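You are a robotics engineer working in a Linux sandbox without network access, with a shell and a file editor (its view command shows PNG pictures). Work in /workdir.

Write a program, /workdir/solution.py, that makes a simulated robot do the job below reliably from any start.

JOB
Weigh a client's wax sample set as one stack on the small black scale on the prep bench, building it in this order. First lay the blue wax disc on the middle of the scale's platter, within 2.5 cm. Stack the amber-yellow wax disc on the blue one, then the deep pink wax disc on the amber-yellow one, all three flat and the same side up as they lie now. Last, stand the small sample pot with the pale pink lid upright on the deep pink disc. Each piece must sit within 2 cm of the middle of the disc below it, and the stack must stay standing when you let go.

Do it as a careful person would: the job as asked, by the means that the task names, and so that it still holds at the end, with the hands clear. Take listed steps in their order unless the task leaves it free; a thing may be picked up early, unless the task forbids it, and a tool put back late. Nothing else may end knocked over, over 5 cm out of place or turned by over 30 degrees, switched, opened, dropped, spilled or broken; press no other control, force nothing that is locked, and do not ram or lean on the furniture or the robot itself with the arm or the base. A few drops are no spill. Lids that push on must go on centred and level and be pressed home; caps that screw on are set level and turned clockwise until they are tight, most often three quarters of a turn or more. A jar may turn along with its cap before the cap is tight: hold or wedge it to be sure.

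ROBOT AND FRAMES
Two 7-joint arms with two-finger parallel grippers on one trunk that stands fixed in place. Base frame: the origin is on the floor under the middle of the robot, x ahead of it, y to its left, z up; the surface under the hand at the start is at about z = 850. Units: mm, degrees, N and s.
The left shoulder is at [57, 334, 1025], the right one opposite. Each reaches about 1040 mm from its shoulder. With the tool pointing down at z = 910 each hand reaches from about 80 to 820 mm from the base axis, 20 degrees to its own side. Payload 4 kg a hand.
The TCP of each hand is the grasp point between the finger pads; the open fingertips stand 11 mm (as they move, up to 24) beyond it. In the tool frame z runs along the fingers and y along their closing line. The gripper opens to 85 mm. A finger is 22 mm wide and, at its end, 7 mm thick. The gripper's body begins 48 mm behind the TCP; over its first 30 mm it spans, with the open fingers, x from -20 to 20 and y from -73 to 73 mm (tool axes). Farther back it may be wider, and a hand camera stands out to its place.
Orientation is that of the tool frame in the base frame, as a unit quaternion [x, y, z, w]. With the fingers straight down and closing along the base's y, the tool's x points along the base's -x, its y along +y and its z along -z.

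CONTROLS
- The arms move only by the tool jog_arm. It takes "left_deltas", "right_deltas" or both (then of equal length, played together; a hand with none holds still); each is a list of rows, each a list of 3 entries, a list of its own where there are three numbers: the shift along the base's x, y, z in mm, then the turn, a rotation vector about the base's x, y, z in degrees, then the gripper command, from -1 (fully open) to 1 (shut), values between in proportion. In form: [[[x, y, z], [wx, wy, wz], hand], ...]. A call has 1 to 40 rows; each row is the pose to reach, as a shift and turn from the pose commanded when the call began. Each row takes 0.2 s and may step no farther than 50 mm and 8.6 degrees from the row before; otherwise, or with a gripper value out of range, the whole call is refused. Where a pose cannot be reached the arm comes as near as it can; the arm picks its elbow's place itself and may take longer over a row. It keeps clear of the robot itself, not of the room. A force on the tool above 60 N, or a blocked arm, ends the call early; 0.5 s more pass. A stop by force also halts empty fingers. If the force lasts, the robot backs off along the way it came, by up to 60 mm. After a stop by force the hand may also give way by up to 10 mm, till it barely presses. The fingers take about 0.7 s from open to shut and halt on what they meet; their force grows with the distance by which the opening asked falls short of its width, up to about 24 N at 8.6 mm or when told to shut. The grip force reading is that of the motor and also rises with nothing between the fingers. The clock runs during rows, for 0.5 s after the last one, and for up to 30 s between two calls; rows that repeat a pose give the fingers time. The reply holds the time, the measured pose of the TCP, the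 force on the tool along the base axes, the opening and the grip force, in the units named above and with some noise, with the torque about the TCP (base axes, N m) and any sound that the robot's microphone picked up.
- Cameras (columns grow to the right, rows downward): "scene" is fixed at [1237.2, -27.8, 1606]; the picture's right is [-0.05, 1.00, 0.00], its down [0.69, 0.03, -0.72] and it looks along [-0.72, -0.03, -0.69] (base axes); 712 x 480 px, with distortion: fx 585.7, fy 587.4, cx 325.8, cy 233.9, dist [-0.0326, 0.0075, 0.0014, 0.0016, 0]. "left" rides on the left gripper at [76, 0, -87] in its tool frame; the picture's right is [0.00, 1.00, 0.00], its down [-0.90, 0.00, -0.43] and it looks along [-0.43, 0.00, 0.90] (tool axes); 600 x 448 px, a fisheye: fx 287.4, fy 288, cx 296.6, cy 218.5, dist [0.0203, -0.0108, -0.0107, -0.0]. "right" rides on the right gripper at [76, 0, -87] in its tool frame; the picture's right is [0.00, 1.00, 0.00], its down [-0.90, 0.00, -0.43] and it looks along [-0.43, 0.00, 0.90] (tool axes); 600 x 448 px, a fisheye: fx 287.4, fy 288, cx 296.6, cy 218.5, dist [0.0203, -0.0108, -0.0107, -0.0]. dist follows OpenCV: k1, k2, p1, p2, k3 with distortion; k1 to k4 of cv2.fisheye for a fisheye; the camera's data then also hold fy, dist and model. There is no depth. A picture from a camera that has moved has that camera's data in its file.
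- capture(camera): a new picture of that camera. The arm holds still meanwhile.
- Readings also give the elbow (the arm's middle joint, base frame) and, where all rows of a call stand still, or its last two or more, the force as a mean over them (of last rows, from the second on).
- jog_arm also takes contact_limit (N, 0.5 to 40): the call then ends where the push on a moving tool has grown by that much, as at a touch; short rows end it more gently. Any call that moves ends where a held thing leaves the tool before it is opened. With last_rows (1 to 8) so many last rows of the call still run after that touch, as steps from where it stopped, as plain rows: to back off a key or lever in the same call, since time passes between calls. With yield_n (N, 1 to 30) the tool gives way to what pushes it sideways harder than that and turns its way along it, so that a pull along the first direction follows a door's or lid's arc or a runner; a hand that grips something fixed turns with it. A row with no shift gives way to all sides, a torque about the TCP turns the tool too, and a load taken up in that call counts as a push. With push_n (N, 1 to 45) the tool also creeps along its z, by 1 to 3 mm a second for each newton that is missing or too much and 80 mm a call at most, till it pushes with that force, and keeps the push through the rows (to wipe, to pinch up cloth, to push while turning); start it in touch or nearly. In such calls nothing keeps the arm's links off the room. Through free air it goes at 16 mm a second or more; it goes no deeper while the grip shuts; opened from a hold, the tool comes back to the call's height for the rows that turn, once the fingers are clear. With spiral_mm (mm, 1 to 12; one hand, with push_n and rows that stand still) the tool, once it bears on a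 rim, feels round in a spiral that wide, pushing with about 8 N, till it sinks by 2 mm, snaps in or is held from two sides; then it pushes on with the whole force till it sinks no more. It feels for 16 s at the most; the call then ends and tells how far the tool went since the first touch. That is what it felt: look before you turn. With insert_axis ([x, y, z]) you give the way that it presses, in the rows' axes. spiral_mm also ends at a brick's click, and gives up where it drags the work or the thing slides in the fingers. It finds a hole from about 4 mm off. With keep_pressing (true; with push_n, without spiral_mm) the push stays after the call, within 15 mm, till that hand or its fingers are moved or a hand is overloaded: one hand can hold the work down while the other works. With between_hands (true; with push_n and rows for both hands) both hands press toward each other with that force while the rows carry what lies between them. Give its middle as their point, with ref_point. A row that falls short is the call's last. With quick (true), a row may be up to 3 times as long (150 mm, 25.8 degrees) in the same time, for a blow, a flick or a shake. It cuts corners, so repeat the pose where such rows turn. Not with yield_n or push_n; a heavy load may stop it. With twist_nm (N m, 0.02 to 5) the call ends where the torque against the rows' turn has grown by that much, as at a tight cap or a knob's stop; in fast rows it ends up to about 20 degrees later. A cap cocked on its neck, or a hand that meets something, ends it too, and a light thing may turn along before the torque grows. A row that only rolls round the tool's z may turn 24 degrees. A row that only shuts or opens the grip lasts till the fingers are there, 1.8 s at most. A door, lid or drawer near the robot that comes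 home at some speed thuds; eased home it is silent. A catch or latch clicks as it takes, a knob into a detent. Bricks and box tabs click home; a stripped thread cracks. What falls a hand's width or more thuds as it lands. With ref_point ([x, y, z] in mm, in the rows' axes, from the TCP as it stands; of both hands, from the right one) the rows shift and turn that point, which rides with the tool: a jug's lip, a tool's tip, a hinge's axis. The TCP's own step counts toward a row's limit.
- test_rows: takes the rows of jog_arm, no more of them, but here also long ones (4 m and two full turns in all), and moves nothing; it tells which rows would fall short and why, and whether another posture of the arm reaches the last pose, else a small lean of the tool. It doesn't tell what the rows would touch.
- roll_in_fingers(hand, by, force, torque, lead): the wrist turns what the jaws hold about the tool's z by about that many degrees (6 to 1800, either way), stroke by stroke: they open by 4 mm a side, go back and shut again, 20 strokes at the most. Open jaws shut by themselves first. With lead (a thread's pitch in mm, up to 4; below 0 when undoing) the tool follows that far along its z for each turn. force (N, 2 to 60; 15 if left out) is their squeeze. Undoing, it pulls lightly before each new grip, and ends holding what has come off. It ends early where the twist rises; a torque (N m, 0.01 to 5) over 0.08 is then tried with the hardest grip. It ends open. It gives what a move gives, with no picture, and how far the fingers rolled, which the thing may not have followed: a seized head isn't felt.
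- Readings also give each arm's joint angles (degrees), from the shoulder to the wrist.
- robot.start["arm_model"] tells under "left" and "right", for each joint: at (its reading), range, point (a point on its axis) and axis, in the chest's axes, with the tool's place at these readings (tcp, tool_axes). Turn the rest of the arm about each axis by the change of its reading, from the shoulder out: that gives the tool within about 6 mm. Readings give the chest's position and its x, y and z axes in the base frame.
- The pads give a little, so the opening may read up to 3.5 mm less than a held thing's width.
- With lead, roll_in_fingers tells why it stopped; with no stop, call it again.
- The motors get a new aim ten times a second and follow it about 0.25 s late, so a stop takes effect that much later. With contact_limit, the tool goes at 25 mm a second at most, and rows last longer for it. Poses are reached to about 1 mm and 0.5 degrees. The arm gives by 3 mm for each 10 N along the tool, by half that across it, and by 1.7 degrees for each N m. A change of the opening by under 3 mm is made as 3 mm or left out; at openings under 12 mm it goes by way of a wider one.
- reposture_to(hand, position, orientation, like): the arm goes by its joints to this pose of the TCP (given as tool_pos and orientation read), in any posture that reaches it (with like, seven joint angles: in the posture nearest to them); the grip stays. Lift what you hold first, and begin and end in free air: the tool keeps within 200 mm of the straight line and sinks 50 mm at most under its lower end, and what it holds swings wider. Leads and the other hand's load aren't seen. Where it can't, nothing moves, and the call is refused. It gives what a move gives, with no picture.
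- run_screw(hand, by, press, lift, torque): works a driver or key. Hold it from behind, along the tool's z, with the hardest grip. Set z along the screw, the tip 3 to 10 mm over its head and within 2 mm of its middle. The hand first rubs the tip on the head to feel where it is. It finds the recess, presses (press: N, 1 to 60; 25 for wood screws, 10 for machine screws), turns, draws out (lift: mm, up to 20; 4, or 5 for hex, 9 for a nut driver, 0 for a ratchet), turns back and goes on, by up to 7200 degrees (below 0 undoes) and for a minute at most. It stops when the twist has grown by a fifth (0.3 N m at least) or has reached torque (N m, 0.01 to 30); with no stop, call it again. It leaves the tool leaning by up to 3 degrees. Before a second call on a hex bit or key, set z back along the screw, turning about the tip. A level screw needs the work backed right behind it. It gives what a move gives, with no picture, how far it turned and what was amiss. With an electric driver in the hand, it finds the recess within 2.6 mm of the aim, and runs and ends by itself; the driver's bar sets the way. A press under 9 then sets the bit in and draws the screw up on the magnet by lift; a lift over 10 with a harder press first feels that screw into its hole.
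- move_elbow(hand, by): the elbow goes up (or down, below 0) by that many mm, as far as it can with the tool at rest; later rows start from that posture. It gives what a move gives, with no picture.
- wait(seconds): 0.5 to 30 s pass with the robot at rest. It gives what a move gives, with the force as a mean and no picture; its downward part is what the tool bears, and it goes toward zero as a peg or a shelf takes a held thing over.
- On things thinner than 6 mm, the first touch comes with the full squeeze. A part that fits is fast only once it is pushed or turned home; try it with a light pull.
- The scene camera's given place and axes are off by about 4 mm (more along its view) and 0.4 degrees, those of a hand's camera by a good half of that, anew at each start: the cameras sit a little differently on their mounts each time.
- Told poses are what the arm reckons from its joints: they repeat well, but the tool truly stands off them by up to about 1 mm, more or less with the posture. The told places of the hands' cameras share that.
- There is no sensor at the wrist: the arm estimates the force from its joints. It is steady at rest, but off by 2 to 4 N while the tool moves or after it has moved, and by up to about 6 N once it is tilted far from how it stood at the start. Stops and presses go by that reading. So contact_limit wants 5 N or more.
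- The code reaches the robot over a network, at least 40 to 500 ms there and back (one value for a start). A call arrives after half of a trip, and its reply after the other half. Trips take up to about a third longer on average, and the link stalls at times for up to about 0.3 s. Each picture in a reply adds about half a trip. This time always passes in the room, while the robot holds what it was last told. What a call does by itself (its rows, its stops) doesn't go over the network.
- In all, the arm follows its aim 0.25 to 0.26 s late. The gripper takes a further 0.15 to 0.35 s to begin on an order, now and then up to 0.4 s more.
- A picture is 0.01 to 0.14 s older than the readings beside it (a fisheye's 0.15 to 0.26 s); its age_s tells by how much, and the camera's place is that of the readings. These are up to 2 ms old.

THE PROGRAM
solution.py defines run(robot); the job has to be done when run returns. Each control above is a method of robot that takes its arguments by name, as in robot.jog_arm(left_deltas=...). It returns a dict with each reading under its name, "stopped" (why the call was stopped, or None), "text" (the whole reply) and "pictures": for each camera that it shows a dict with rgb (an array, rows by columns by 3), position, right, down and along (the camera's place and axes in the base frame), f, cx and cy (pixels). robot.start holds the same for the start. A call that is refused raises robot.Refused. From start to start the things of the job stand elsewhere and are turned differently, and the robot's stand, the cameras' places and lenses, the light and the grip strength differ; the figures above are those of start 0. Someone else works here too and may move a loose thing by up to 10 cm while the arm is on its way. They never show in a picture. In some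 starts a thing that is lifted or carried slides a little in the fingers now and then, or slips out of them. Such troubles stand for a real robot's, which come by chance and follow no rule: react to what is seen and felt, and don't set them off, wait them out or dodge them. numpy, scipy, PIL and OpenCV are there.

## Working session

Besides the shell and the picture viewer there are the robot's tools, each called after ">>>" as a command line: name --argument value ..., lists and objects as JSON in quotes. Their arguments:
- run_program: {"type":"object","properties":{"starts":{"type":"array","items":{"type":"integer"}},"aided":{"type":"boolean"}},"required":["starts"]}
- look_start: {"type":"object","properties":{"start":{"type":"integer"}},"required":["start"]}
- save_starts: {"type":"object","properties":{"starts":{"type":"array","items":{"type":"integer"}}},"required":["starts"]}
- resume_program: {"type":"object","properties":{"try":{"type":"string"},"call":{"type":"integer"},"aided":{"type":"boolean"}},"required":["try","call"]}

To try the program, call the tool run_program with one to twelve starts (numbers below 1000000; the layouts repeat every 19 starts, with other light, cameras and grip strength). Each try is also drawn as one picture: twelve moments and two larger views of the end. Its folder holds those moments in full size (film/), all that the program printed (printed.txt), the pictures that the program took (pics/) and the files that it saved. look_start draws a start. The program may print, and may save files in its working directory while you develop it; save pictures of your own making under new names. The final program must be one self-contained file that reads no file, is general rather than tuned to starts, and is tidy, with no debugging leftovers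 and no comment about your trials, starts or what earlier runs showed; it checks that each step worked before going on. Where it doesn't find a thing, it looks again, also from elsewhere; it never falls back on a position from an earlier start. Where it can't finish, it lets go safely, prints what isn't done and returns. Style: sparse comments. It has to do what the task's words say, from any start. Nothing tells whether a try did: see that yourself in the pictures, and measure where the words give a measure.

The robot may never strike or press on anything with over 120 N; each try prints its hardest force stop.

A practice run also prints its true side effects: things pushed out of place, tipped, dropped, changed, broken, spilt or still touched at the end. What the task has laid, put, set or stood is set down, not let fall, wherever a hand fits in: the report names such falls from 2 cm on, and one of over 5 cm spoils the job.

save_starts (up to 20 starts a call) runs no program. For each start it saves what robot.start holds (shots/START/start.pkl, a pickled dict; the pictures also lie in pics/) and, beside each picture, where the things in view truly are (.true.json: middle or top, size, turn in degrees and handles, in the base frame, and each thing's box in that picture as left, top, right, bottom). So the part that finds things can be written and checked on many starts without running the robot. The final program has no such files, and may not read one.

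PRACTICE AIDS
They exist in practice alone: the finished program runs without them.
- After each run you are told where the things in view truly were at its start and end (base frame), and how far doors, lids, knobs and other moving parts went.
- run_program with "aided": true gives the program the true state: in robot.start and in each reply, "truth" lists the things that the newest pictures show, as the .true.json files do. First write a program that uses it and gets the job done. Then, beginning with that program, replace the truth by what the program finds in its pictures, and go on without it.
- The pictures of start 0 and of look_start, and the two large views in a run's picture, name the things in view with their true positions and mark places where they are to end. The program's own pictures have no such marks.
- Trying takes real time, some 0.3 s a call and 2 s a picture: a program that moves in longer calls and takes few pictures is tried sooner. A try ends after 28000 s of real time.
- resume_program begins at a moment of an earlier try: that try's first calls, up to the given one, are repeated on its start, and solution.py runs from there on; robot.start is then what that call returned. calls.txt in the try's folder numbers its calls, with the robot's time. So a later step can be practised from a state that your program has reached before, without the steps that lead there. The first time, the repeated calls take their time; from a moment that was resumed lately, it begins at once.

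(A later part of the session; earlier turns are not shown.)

>>> run_program --starts '[324,325,326,327,328,329,330]' --aided false

```text
start 324: the program ran to its end; ended at 204 s after 126 calls; force stops 0; side effects: none; picture: runs/040_start324/film.png
truly, at the start (base frame, mm): azulene wax tablet middle [728.0, -58.0, 858.0], turned -137.0 degrees; bench scale pan top [810.0, -220.0, 883.0], turned -90.0 degrees; honey wax tablet middle [556.0, 159.0, 858.0], turned 166.0 degrees; rose wax tablet middle [437.0, 228.0, 858.0], turned -169.0 degrees; sample pot of cream middle [571.0, 32.0, 859.0], turned -177.0 degrees; bench cloth middle [537.0, -148.0, 853.0], its own corners [[647.0, -241.0, 853.0], [632.0, -44.0, 854.0], [434.0, -58.0, 853.0], [449.0, -255.0, 853.0]], 100% lying open; bench scale tare button middle [724.0, -266.0, 875.0], slid to -0.0 (shut 0.0, open 3.0); gel spatula middle [740.0, 80.0, 855.0], turned 94.0 degrees
truly, at the end (base frame, mm): azulene wax tablet middle [808.0, -222.0, 890.0], turned -149.0 degrees; bench scale pan top [810.0, -220.0, 882.0], turned -90.0 degrees; honey wax tablet middle [809.0, -221.0, 906.0], turned 135.0 degrees; rose wax tablet middle [810.0, -220.0, 922.0], turned 148.0 degrees; sample pot of cream middle [809.0, -220.0, 940.0], turned 162.0 degrees; bench cloth middle [537.0, -148.0, 853.0], its own corners [[647.0, -241.0, 853.0], [632.0, -44.0, 854.0], [434.0, -58.0, 853.0], [449.0, -255.0, 853.0]], 100% lying open
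truly, parts that move: bench scale tare button slides from 0 (shut) to 3 (open) mm: -0 at the start, -0 to -0 on the way, -0 at the end; bench scale platter slides from 0 (shut) to 6 (open) mm: 0.4 at the start, 0.4 to 2.1 on the way, 0.7 at the end; cordless firming wand power switch turns from -7 (shut) to 7 (open) degrees: -7 at the start, -7 to -7 on the way, -7 at the end; label printer print button slides from 0 (shut) to 3 (open) mm: -0 at the start, -0 to -0 on the way, -0 at the end; prep bench end stack top drawer slides from 0 (shut) to 343 (open) mm: 0 at the start, 0 to 0 on the way, 0 at the end; prep bench second-row stack top drawer slides from 0 (shut) to 343 (open) mm: -0 at the start, -0 to -0 on the way, -0 at the end; prep bench second-row stack second drawer slides from 0 (shut) to 343 (open) mm: 0 at the start, 0 to 0 on the way, 0 at the end; prep bench end stack second drawer slides from 0 (shut) to 343 (open) mm: 0 at the start, 0 to 0 on the way, 0 at the end
The blue disc has slid in the fingers; taking a new grip.
Trying the blue disc again: it slipped out of the fingers.
The blue disc is in place, 1 mm off the middle.
The amber disc is in place, 1 mm off the middle.
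The deep pink disc is in place, 1 mm off the middle.
The sample pot is in place, 1 mm off the middle.
The stack is complete.

start 325: the program ran to its end; ended at 206 s after 109 calls; force stops 0; side effects: none; picture: runs/040_start325/film.png
truly, at the start (base frame, mm): azulene wax tablet middle [471.0, 64.0, 858.0], turned 97.0 degrees; bench scale pan top [810.0, -170.0, 883.0], turned -90.0 degrees; honey wax tablet middle [640.0, 317.0, 858.0], turned -54.0 degrees; rose wax tablet middle [485.0, 372.0, 858.0], turned 34.0 degrees; sample pot of cream middle [606.0, 246.0, 859.0], turned 49.0 degrees; bench cloth middle [537.0, -98.0, 853.0], its own corners [[647.0, -191.0, 853.0], [632.0, 6.0, 854.0], [434.0, -8.0, 853.0], [449.0, -205.0, 853.0]], 100% lying open; bench scale tare button middle [724.0, -216.0, 875.0], slid to -0.0 (shut 0.0, open 3.0); open tub of contact gel middle [760.0, 340.0, 875.0], turned -90.0 degrees; bench scale middle [793.0, -170.0, 861.0], turned -90.0 degrees; bench scale platter middle [812.0, -170.0, 881.0], slid to 0.4 (shut 0.0, open 6.0); gel spatula middle [740.0, 130.0, 855.0], turned 94.0 degrees; prep bench end stack top drawer middle [617.0, -39.0, 698.0], slid to 0.0 (shut 0.0, open 343.0)
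truly, at the end (base frame, mm): azulene wax tablet middle [808.0, -170.0, 890.0], turned 68.0 degrees; bench scale pan top [810.0, -170.0, 882.0], turned -90.0 degrees; honey wax tablet middle [810.0, -170.0, 906.0], turned -85.0 degrees; rose wax tablet middle [810.0, -169.0, 922.0], turned -8.0 degrees; sample pot of cream middle [809.0, -170.0, 940.0], turned 19.0 degrees
truly, parts that move: bench scale tare button slides from 0 (shut) to 3 (open) mm: -0 at the start, -0 to -0 on the way, -0 at the end; bench scale platter slides from 0 (shut) to 6 (open) mm: 0.4 at the start, 0.4 to 2.1 on the way, 0.7 at the end; prep bench end stack top drawer slides from 0 (shut) to 343 (open) mm: 0 at the start, 0 to 0 on the way, 0 at the end; cordless firming wand power switch turns from -7 (shut) to 7 (open) degrees: -7 at the start, -7 to -7 on the way, -7 at the end; label printer print button slides from 0 (shut) to 3 (open) mm: -0 at the start, -0 to -0 on the way, -0 at the end; prep bench end stack second drawer slides from 0 (shut) to 343 (open) mm: 0 at the start, 0 to 0 on the way, 0 at the end; prep bench second-row stack top drawer slides from 0 (shut) to 343 (open) mm: -0 at the start, -0 to -0 on the way, -0 at the end; prep bench second-row stack second drawer slides from 0 (shut) to 343 (open) mm: 0 at the start, 0 to 0 on the way, 0 at the end
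Trying the blue disc again: it has moved.
The blue disc is in place, 1 mm off the middle.
The amber disc is in place, 1 mm off the middle.
The deep pink disc is in place, 1 mm off the middle.
The sample pot is in place, 1 mm off the middle.
The stack is complete.

start 326: the program ran to its end; ended at 185 s after 110 calls; force stops 0; side effects: none; picture: runs/040_start326/film.png
truly, at the start (base frame, mm): azulene wax tablet middle [521.0, 75.0, 858.0], turned 75.0 degrees; bench scale pan top [810.0, -220.0, 883.0], turned -90.0 degrees; honey wax tablet middle [619.0, 242.0, 858.0], turned 128.0 degrees; rose wax tablet middle [459.0, 137.0, 858.0], turned 170.0 degrees; sample pot of cream middle [607.0, 73.0, 859.0], turned -120.0 degrees; bench cloth middle [537.0, -148.0, 853.0], its own corners [[647.0, -241.0, 853.0], [632.0, -44.0, 854.0], [434.0, -58.0, 853.0], [449.0, -255.0, 853.0]], 100% lying open; open tub of contact gel middle [760.0, 290.0, 875.0], turned -90.0 degrees; gel spatula middle [740.0, 80.0, 855.0], turned 94.0 degrees; clay brush middle [815.0, 70.0, 856.0], turned 87.0 degrees; prep bench second-row stack top drawer middle [617.0, 372.0, 698.0], slid to -0.0 (shut 0.0, open 343.0); bench scale tare button middle [724.0, -266.0, 875.0], slid to -0.0 (shut 0.0, open 3.0)
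truly, at the end (base frame, mm): azulene wax tablet middle [809.0, -221.0, 890.0], turned 47.0 degrees; bench scale pan top [810.0, -220.0, 882.0], turned -90.0 degrees; honey wax tablet middle [810.0, -220.0, 906.0], turned 96.0 degrees; rose wax tablet middle [810.0, -220.0, 922.0], turned 132.0 degrees; sample pot of cream middle [808.0, -221.0, 940.0], turned -142.0 degrees; bench cloth middle [537.0, -148.0, 853.0], its own corners [[647.0, -241.0, 853.0], [632.0, -44.0, 854.0], [434.0, -58.0, 853.0], [449.0, -255.0, 853.0]], 100% lying open
truly, parts that move: prep bench second-row stack top drawer slides from 0 (shut) to 343 (open) mm: -0 at the start, -0 to -0 on the way, -0 at the end; bench scale tare button slides from 0 (shut) to 3 (open) mm: -0 at the start, -0 to -0 on the way, -0 at the end; bench scale platter slides from 0 (shut) to 6 (open) mm: 0.4 at the start, 0.4 to 2.2 on the way, 0.7 at the end; cordless firming wand power switch turns from -7 (shut) to 7 (open) degrees: -7 at the start, -7 to -7 on the way, -7 at the end; prep bench end stack top drawer slides from 0 (shut) to 343 (open) mm: 0 at the start, 0 to 0 on the way, 0 at the end; prep bench end stack second drawer slides from 0 (shut) to 343 (open) mm: 0 at the start, 0 to 0 on the way, 0 at the end; label printer print button slides from 0 (shut) to 3 (open) mm: -0 at the start, -0 to -0 on the way, -0 at the end
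Trying the blue disc again: it slipped out of the fingers.
The blue disc is in place, 1 mm off the middle.
The amber disc is in place, 1 mm off the middle.
The deep pink disc is in place, 0 mm off the middle.
The sample pot is in place, 2 mm off the middle.
The stack is complete.

start 327: the program ran to its end; ended at 260 s after 142 calls; force stops 0; side effects: none; picture: runs/040_start327/film.png
truly, at the start (base frame, mm): azulene wax tablet middle [615.0, 83.0, 858.0], turned -157.0 degrees; bench scale pan top [810.0, -220.0, 883.0], turned -90.0 degrees; honey wax tablet middle [454.0, 241.0, 858.0], turned 23.0 degrees; rose wax tablet middle [585.0, 305.0, 858.0], turned 61.0 degrees; sample pot of cream middle [686.0, 128.0, 859.0], turned 50.0 degrees; bench cloth middle [537.0, -148.0, 853.0], its own corners [[647.0, -241.0, 853.0], [632.0, -44.0, 854.0], [434.0, -58.0, 853.0], [449.0, -255.0, 853.0]], 100% lying open; open tub of contact gel middle [760.0, 290.0, 875.0], turned -90.0 degrees; prep bench second-row stack top drawer middle [617.0, 372.0, 698.0], slid to -0.0 (shut 0.0, open 343.0); gel spatula middle [740.0, 80.0, 855.0], turned 94.0 degrees; bench scale tare button middle [724.0, -266.0, 875.0], slid to -0.0 (shut 0.0, open 3.0); practice belly pad middle [810.0, 510.0, 880.0], turned -90.0 degrees
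truly, at the end (base frame, mm): azulene wax tablet middle [808.0, -221.0, 890.0], turned 175.0 degrees; bench scale pan top [810.0, -220.0, 882.0], turned -90.0 degrees; honey wax tablet middle [809.0, -220.0, 906.0], turned -20.0 degrees; rose wax tablet middle [811.0, -220.0, 922.0], turned 45.0 degrees; sample pot of cream middle [810.0, -221.0, 940.0], turned 26.0 degrees; bench cloth middle [537.0, -148.0, 853.0], its own corners [[647.0, -241.0, 853.0], [632.0, -44.0, 854.0], [434.0, -58.0, 853.0], [449.0, -255.0, 853.0]], 100% lying open
truly, parts that move: prep bench second-row stack top drawer slides from 0 (shut) to 343 (open) mm: -0 at the start, -0 to -0 on the way, -0 at the end; bench scale tare button slides from 0 (shut) to 3 (open) mm: -0 at the start, -0 to -0 on the way, -0 at the end; bench scale platter slides from 0 (shut) to 6 (open) mm: 0.4 at the start, 0.4 to 2 on the way, 0.7 at the end; cordless firming wand power switch turns from -7 (shut) to 7 (open) degrees: -7 at the start, -7 to -7 on the way, -7 at the end; label printer print button slides from 0 (shut) to 3 (open) mm: -0 at the start, -0 to -0 on the way, -0 at the end; prep bench end stack top drawer slides from 0 (shut) to 343 (open) mm: 0 at the start, 0 to 0 on the way, 0 at the end; prep bench second-row stack second drawer slides from 0 (shut) to 343 (open) mm: 0 at the start, 0 to 0 on the way, 0 at the end; prep bench end stack second drawer slides from 0 (shut) to 343 (open) mm: 0 at the start, 0 to 0 on the way, 0 at the end
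The blue disc has slid in the fingers; taking a new grip.
The blue disc is in place, 1 mm off the middle.
Trying the amber disc again: it slipped out of the fingers.
The amber disc is in place, 1 mm off the middle.
Trying the deep pink disc again: it slipped out of the fingers.
The deep pink disc is in place, 1 mm off the middle.
The sample pot is in place, 1 mm off the middle.
The stack is complete.

start 328: the program ran to its end; ended at 185 s after 114 calls; force stops 0; side effects: none; picture: runs/040_start328/film.png
truly, at the start (base frame, mm): azulene wax tablet middle [666.0, 62.0, 858.0], turned -170.0 degrees; bench scale pan top [810.0, -220.0, 883.0], turned -90.0 degrees; honey wax tablet middle [492.0, 12.0, 858.0], turned 121.0 degrees; rose wax tablet middle [610.0, 338.0, 858.0], turned 119.0 degrees; sample pot of cream middle [648.0, 144.0, 859.0], turned -141.0 degrees; bench cloth middle [537.0, -148.0, 853.0], its own corners [[647.0, -241.0, 853.0], [632.0, -44.0, 854.0], [434.0, -58.0, 853.0], [449.0, -255.0, 853.0]], 100% lying open; bench scale tare button middle [724.0, -266.0, 875.0], slid to -0.0 (shut 0.0, open 3.0); open tub of contact gel middle [760.0, 290.0, 875.0], turned -90.0 degrees; prep bench end stack top drawer middle [617.0, -89.0, 698.0], slid to 0.0 (shut 0.0, open 343.0); bench scale middle [793.0, -220.0, 861.0], turned -90.0 degrees; gel spatula middle [740.0, 80.0, 855.0], turned 94.0 degrees; bench scale platter middle [812.0, -220.0, 881.0], slid to 0.4 (shut 0.0, open 6.0); prep bench second-row stack top drawer middle [617.0, 372.0, 698.0], slid to -0.0 (shut 0.0, open 343.0)
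truly, at the end (base frame, mm): azulene wax tablet middle [809.0, -223.0, 890.0], turned 172.0 degrees; bench scale pan top [810.0, -220.0, 882.0], turned -90.0 degrees; honey wax tablet middle [810.0, -222.0, 906.0], turned 97.0 degrees; rose wax tablet middle [811.0, -221.0, 922.0], turned 82.0 degrees; sample pot of cream middle [809.0, -221.0, 940.0], turned -167.0 degrees; bench cloth middle [537.0, -148.0, 853.0], its own corners [[647.0, -241.0, 853.0], [632.0, -44.0, 854.0], [434.0, -58.0, 853.0], [449.0, -255.0, 853.0]], 100% lying open
truly, parts that move: bench scale tare button slides from 0 (shut) to 3 (open) mm: -0 at the start, -0 to -0 on the way, -0 at the end; prep bench end stack top drawer slides from 0 (shut) to 343 (open) mm: 0 at the start, 0 to 0 on the way, 0 at the end; bench scale platter slides from 0 (shut) to 6 (open) mm: 0.4 at the start, 0.4 to 2.3 on the way, 0.7 at the end; prep bench second-row stack top drawer slides from 0 (shut) to 343 (open) mm: -0 at the start, -0 to -0 on the way, -0 at the end; cordless firming wand power switch turns from -7 (shut) to 7 (open) degrees: -7 at the start, -7 to -7 on the way, -7 at the end; label printer print button slides from 0 (shut) to 3 (open) mm: -0 at the start, -0 to -0 on the way, -0 at the end; prep bench end stack second drawer slides from 0 (shut) to 343 (open) mm: 0 at the start, 0 to 0 on the way, 0 at the end; prep bench second-row stack second drawer slides from 0 (shut) to 343 (open) mm: 0 at the start, 0 to 0 on the way, 0 at the end
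The blue disc is in place, 1 mm off the middle.
Trying the amber disc again: it slipped out of the fingers.
The amber disc is in place, 0 mm off the middle.
The deep pink disc is in place, 2 mm off the middle.
The sample pot is in place, 2 mm off the middle.
The stack is complete.

start 329: the program ran to its end; ended at 163 s after 99 calls; force stops 0; side effects: none; picture: runs/040_start329/film.png
truly, at the start (base frame, mm): azulene wax tablet middle [666.0, 191.0, 858.0], turned 128.0 degrees; bench scale pan top [810.0, -270.0, 883.0], turned -90.0 degrees; honey wax tablet middle [458.0, 49.0, 858.0], turned -82.0 degrees; rose wax tablet middle [649.0, 26.0, 858.0], turned -26.0 degrees; sample pot of cream middle [547.0, 89.0, 859.0], turned 106.0 degrees; bench cloth middle [537.0, -198.0, 853.0], its own corners [[647.0, -291.0, 853.0], [632.0, -94.0, 854.0], [434.0, -108.0, 853.0], [449.0, -305.0, 853.0]], 100% lying open
truly, at the end (base frame, mm): azulene wax tablet middle [808.0, -272.0, 890.0], turned 96.0 degrees; bench scale pan top [810.0, -270.0, 882.0], turned -90.0 degrees; honey wax tablet middle [808.0, -273.0, 906.0], turned -117.0 degrees; rose wax tablet middle [808.0, -273.0, 922.0], turned -49.0 degrees; sample pot of cream middle [807.0, -272.0, 940.0], turned 74.0 degrees; bench cloth middle [537.0, -198.0, 853.0], its own corners [[647.0, -291.0, 853.0], [632.0, -94.0, 854.0], [434.0, -108.0, 853.0], [449.0, -305.0, 853.0]], 100% lying open
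truly, parts that move: bench scale tare button slides from 0 (shut) to 3 (open) mm: -0 at the start, -0 to -0 on the way, -0 at the end; bench scale platter slides from 0 (shut) to 6 (open) mm: 0.4 at the start, 0.4 to 1.9 on the way, 0.7 at the end; cordless firming wand power switch turns from -7 (shut) to 7 (open) degrees: -7 at the start, -7 to -7 on the way, -7 at the end; label printer print button slides from 0 (shut) to 3 (open) mm: -0 at the start, -0 to -0 on the way, -0 at the end; prep bench second-row stack top drawer slides from 0 (shut) to 343 (open) mm: -0 at the start, -0 to -0 on the way, -0 at the end; prep bench end stack top drawer slides from 0 (shut) to 343 (open) mm: 0 at the start, 0 to 0 on the way, 0 at the end; prep bench end stack second drawer slides from 0 (shut) to 343 (open) mm: 0 at the start, 0 to 0 on the way, 0 at the end; prep bench second-row stack second drawer slides from 0 (shut) to 343 (open) mm: 0 at the start, 0 to 0 on the way, 0 at the end
The blue disc is in place, 1 mm off the middle.
The amber disc is in place, 1 mm off the middle.
The deep pink disc is in place, 1 mm off the middle.
The sample pot is in place, 1 mm off the middle.
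The stack is complete.

start 330: the program ran to its end; ended at 187 s after 99 calls; force stops 0; side effects: none; picture: runs/040_start330/film.png
truly, at the start (base frame, mm): azulene wax tablet middle [493.0, 108.0, 858.0], turned -116.0 degrees; bench scale pan top [810.0, -170.0, 883.0], turned -90.0 degrees; honey wax tablet middle [629.0, 380.0, 858.0], turned -19.0 degrees; rose wax tablet middle [444.0, 290.0, 858.0], turned -131.0 degrees; sample pot of cream middle [662.0, 46.0, 859.0], turned -144.0 degrees; bench cloth middle [537.0, -98.0, 853.0], its own corners [[647.0, -191.0, 853.0], [632.0, 6.0, 854.0], [434.0, -8.0, 853.0], [449.0, -205.0, 853.0]], 100% lying open; bench scale tare button middle [724.0, -216.0, 875.0], slid to -0.0 (shut 0.0, open 3.0); bench scale middle [793.0, -170.0, 861.0], turned -90.0 degrees; bench scale platter middle [812.0, -170.0, 881.0], slid to 0.4 (shut 0.0, open 6.0); prep bench end stack top drawer middle [617.0, -39.0, 698.0], slid to 0.0 (shut 0.0, open 343.0); gel spatula middle [740.0, 130.0, 855.0], turned 94.0 degrees; open tub of contact gel middle [760.0, 340.0, 875.0], turned -90.0 degrees
truly, at the end (base frame, mm): azulene wax tablet middle [809.0, -172.0, 890.0], turned -145.0 degrees; bench scale pan top [810.0, -170.0, 882.0], turned -90.0 degrees; honey wax tablet middle [808.0, -171.0, 906.0], turned -54.0 degrees; rose wax tablet middle [809.0, -171.0, 922.0], turned -172.0 degrees; sample pot of cream middle [808.0, -170.0, 940.0], turned -159.0 degrees
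truly, parts that move: bench scale tare button slides from 0 (shut) to 3 (open) mm: -0 at the start, -0 to -0 on the way, -0 at the end; bench scale platter slides from 0 (shut) to 6 (open) mm: 0.4 at the start, 0.4 to 2 on the way, 0.7 at the end; prep bench end stack top drawer slides from 0 (shut) to 343 (open) mm: 0 at the start, 0 to 0 on the way, 0 at the end; cordless firming wand power switch turns from -7 (shut) to 7 (open) degrees: -7 at the start, -7 to -7 on the way, -7 at the end; label printer print button slides from 0 (shut) to 3 (open) mm: -0 at the start, -0 to -0 on the way, -0 at the end; prep bench second-row stack top drawer slides from 0 (shut) to 343 (open) mm: -0 at the start, -0 to -0 on the way, -0 at the end; prep bench end stack second drawer slides from 0 (shut) to 343 (open) mm: 0 at the start, 0 to 0 on the way, 0 at the end; prep bench second-row stack second drawer slides from 0 (shut) to 343 (open) mm: 0 at the start, 0 to 0 on the way, 0 at the end
The blue disc is in place, 2 mm off the middle.
The amber disc is in place, 2 mm off the middle.
The deep pink disc is in place, 1 mm off the middle.
The sample pot is in place, 1 mm off the middle.
The stack is complete.
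```

```bash
cd /workdir/runs/039_start319; sed -n 8,36p calls.txt | tr '\n' ';'; python3 - <<'E'
from PIL import Image, ImageDraw
import glob
fs=sorted(glob.glob('pics/*_right.png'))[2:10]
W=Image.new('RGB',(1600,300*2+420))
for i,f in enumerate(fs):
    im=Image.open(f).convert('RGB').resize((400,299)); ImageDraw.Draw(im).text((4,4),f,fill='yellow'); W.paste(im,(400*(i%4),300*(i//4)))
e=Image.open(sorted(glob.glob('film/*.png'))[-1]).convert('RGB'); W.paste(e.resize((620,418)),(0,600))
l=Image.open(sorted(glob.glob('pics/*_right.png'))[-2]).convert('RGB'); W.paste(l.resize((560,418)),(640,600))
W.save('/tmp/m319.png')
E
```

```text
8 24.8 s capture;9 30.3 s jog_arm;10 30.4 s capture;11 32.7 s jog_arm;12 34.2 s jog_arm;13 34.3 s capture;14 36.2 s jog_arm;15 38.2 s jog_arm;16 39.5 s jog_arm;17 39.6 s capture;18 44.2 s jog_arm;19 48.6 s jog_arm;20 48.7 s capture;21 50.6 s jog_arm;22 52.0 s jog_arm;23 52.1 s capture;24 54.3 s jog_arm;25 55.3 s jog_arm;26 57.5 s jog_arm;27 58.8 s jog_arm;28 59.0 s capture;29 61.3 s jog_arm;30 62.7 s jog_arm;31 62.9 s capture;32 65.0 s jog_arm;33 65.2 s capture;34 66.9 s jog_arm;35 70.0 s jog_arm;36 71.5 s jog_arm;
```

View /tmp/m319.png

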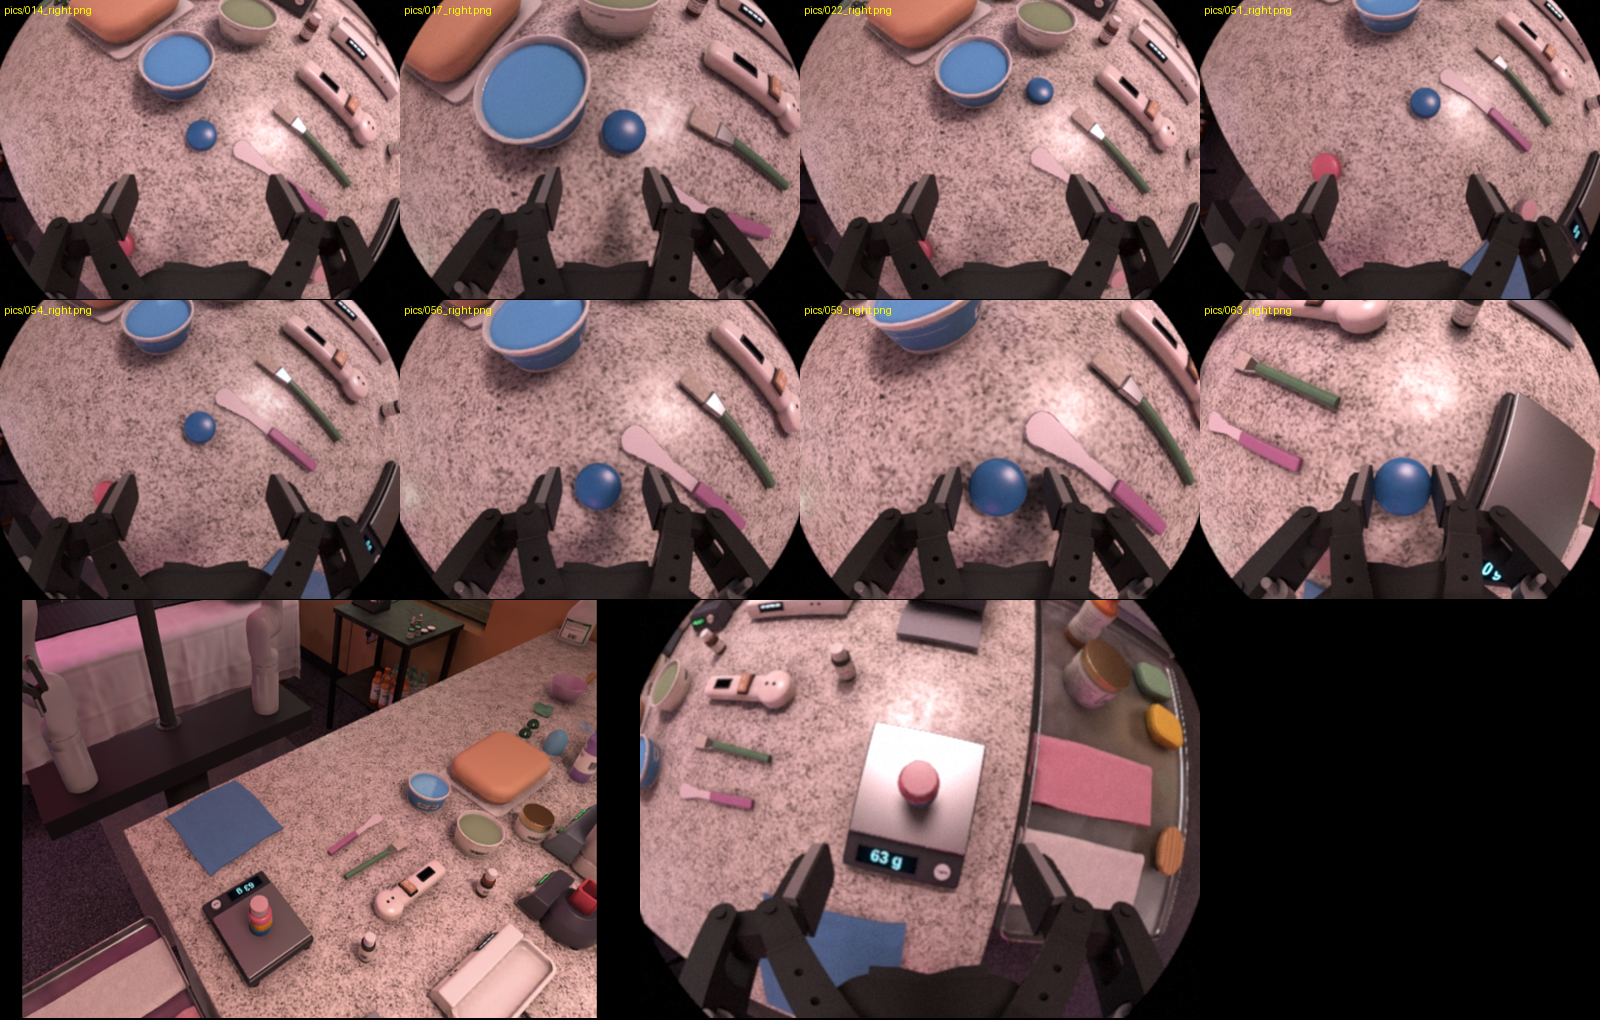

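```bash
cd /workdir; cmp solution.py runs/040_start330/solution.py && cmp solution.py runs/039_start312/solution.py && echo same; for k in "slipped out" "has slid" "under the fingers" "stack is complete"; do echo "$k: $(cat runs/039_*/printed.txt runs/040_*/printed.txt | grep -c "$k") in $(grep -l "$k" runs/039_*/printed.txt runs/040_*/printed.txt | wc -l) tries"; done; cd runs/039_start319; python3 - <<'E'
from PIL import Image, ImageDraw
import glob
fs=sorted(glob.glob('pics/*_left.png'))[1:7]
W=Image.new('RGB',(1350,336*2))
for i,f in enumerate(fs):
    im=Image.open(f).convert('RGB').resize((450,336)); ImageDraw.Draw(im).text((4,4),f,fill='yellow'); W.paste(im,(450*(i%3),336*(i//3)))
W.save('/tmp/l319.png')
E
```

```text
same
slipped out: 14 in 8 tries
has slid: 2 in 2 tries
under the fingers: 1 in 1 tries
stack is complete: 19 in 19 tries
```

View /tmp/l319.png

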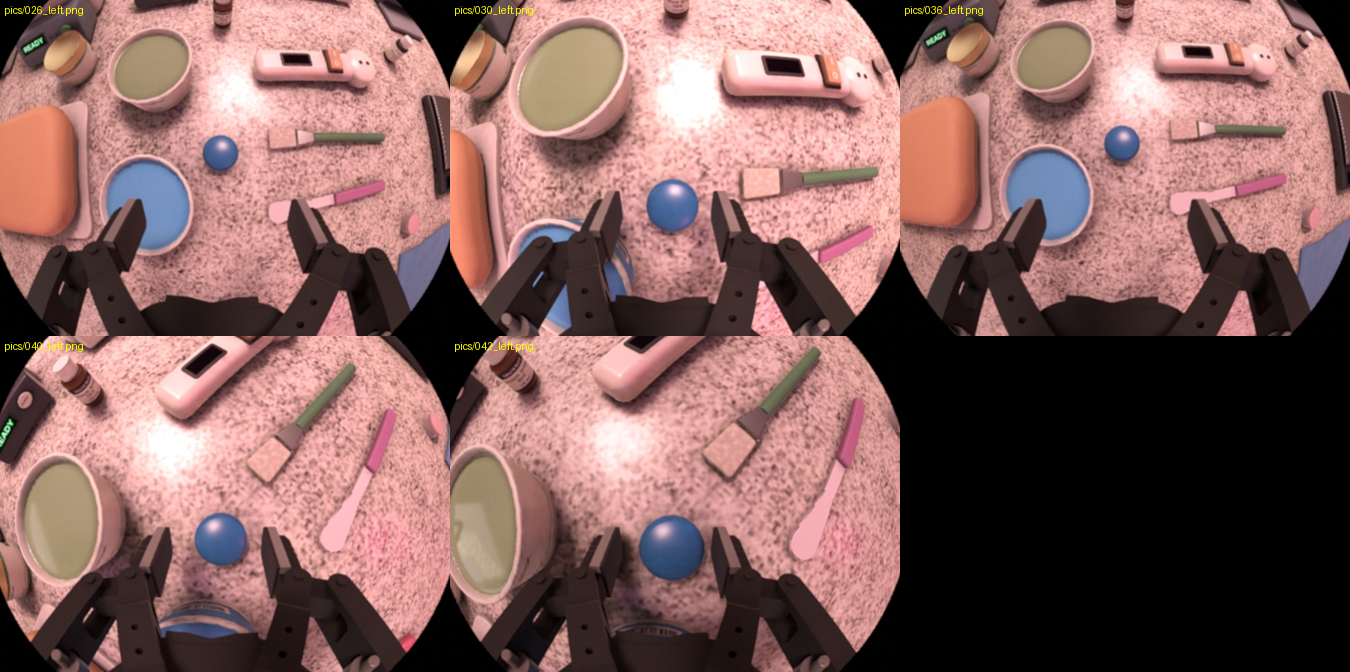

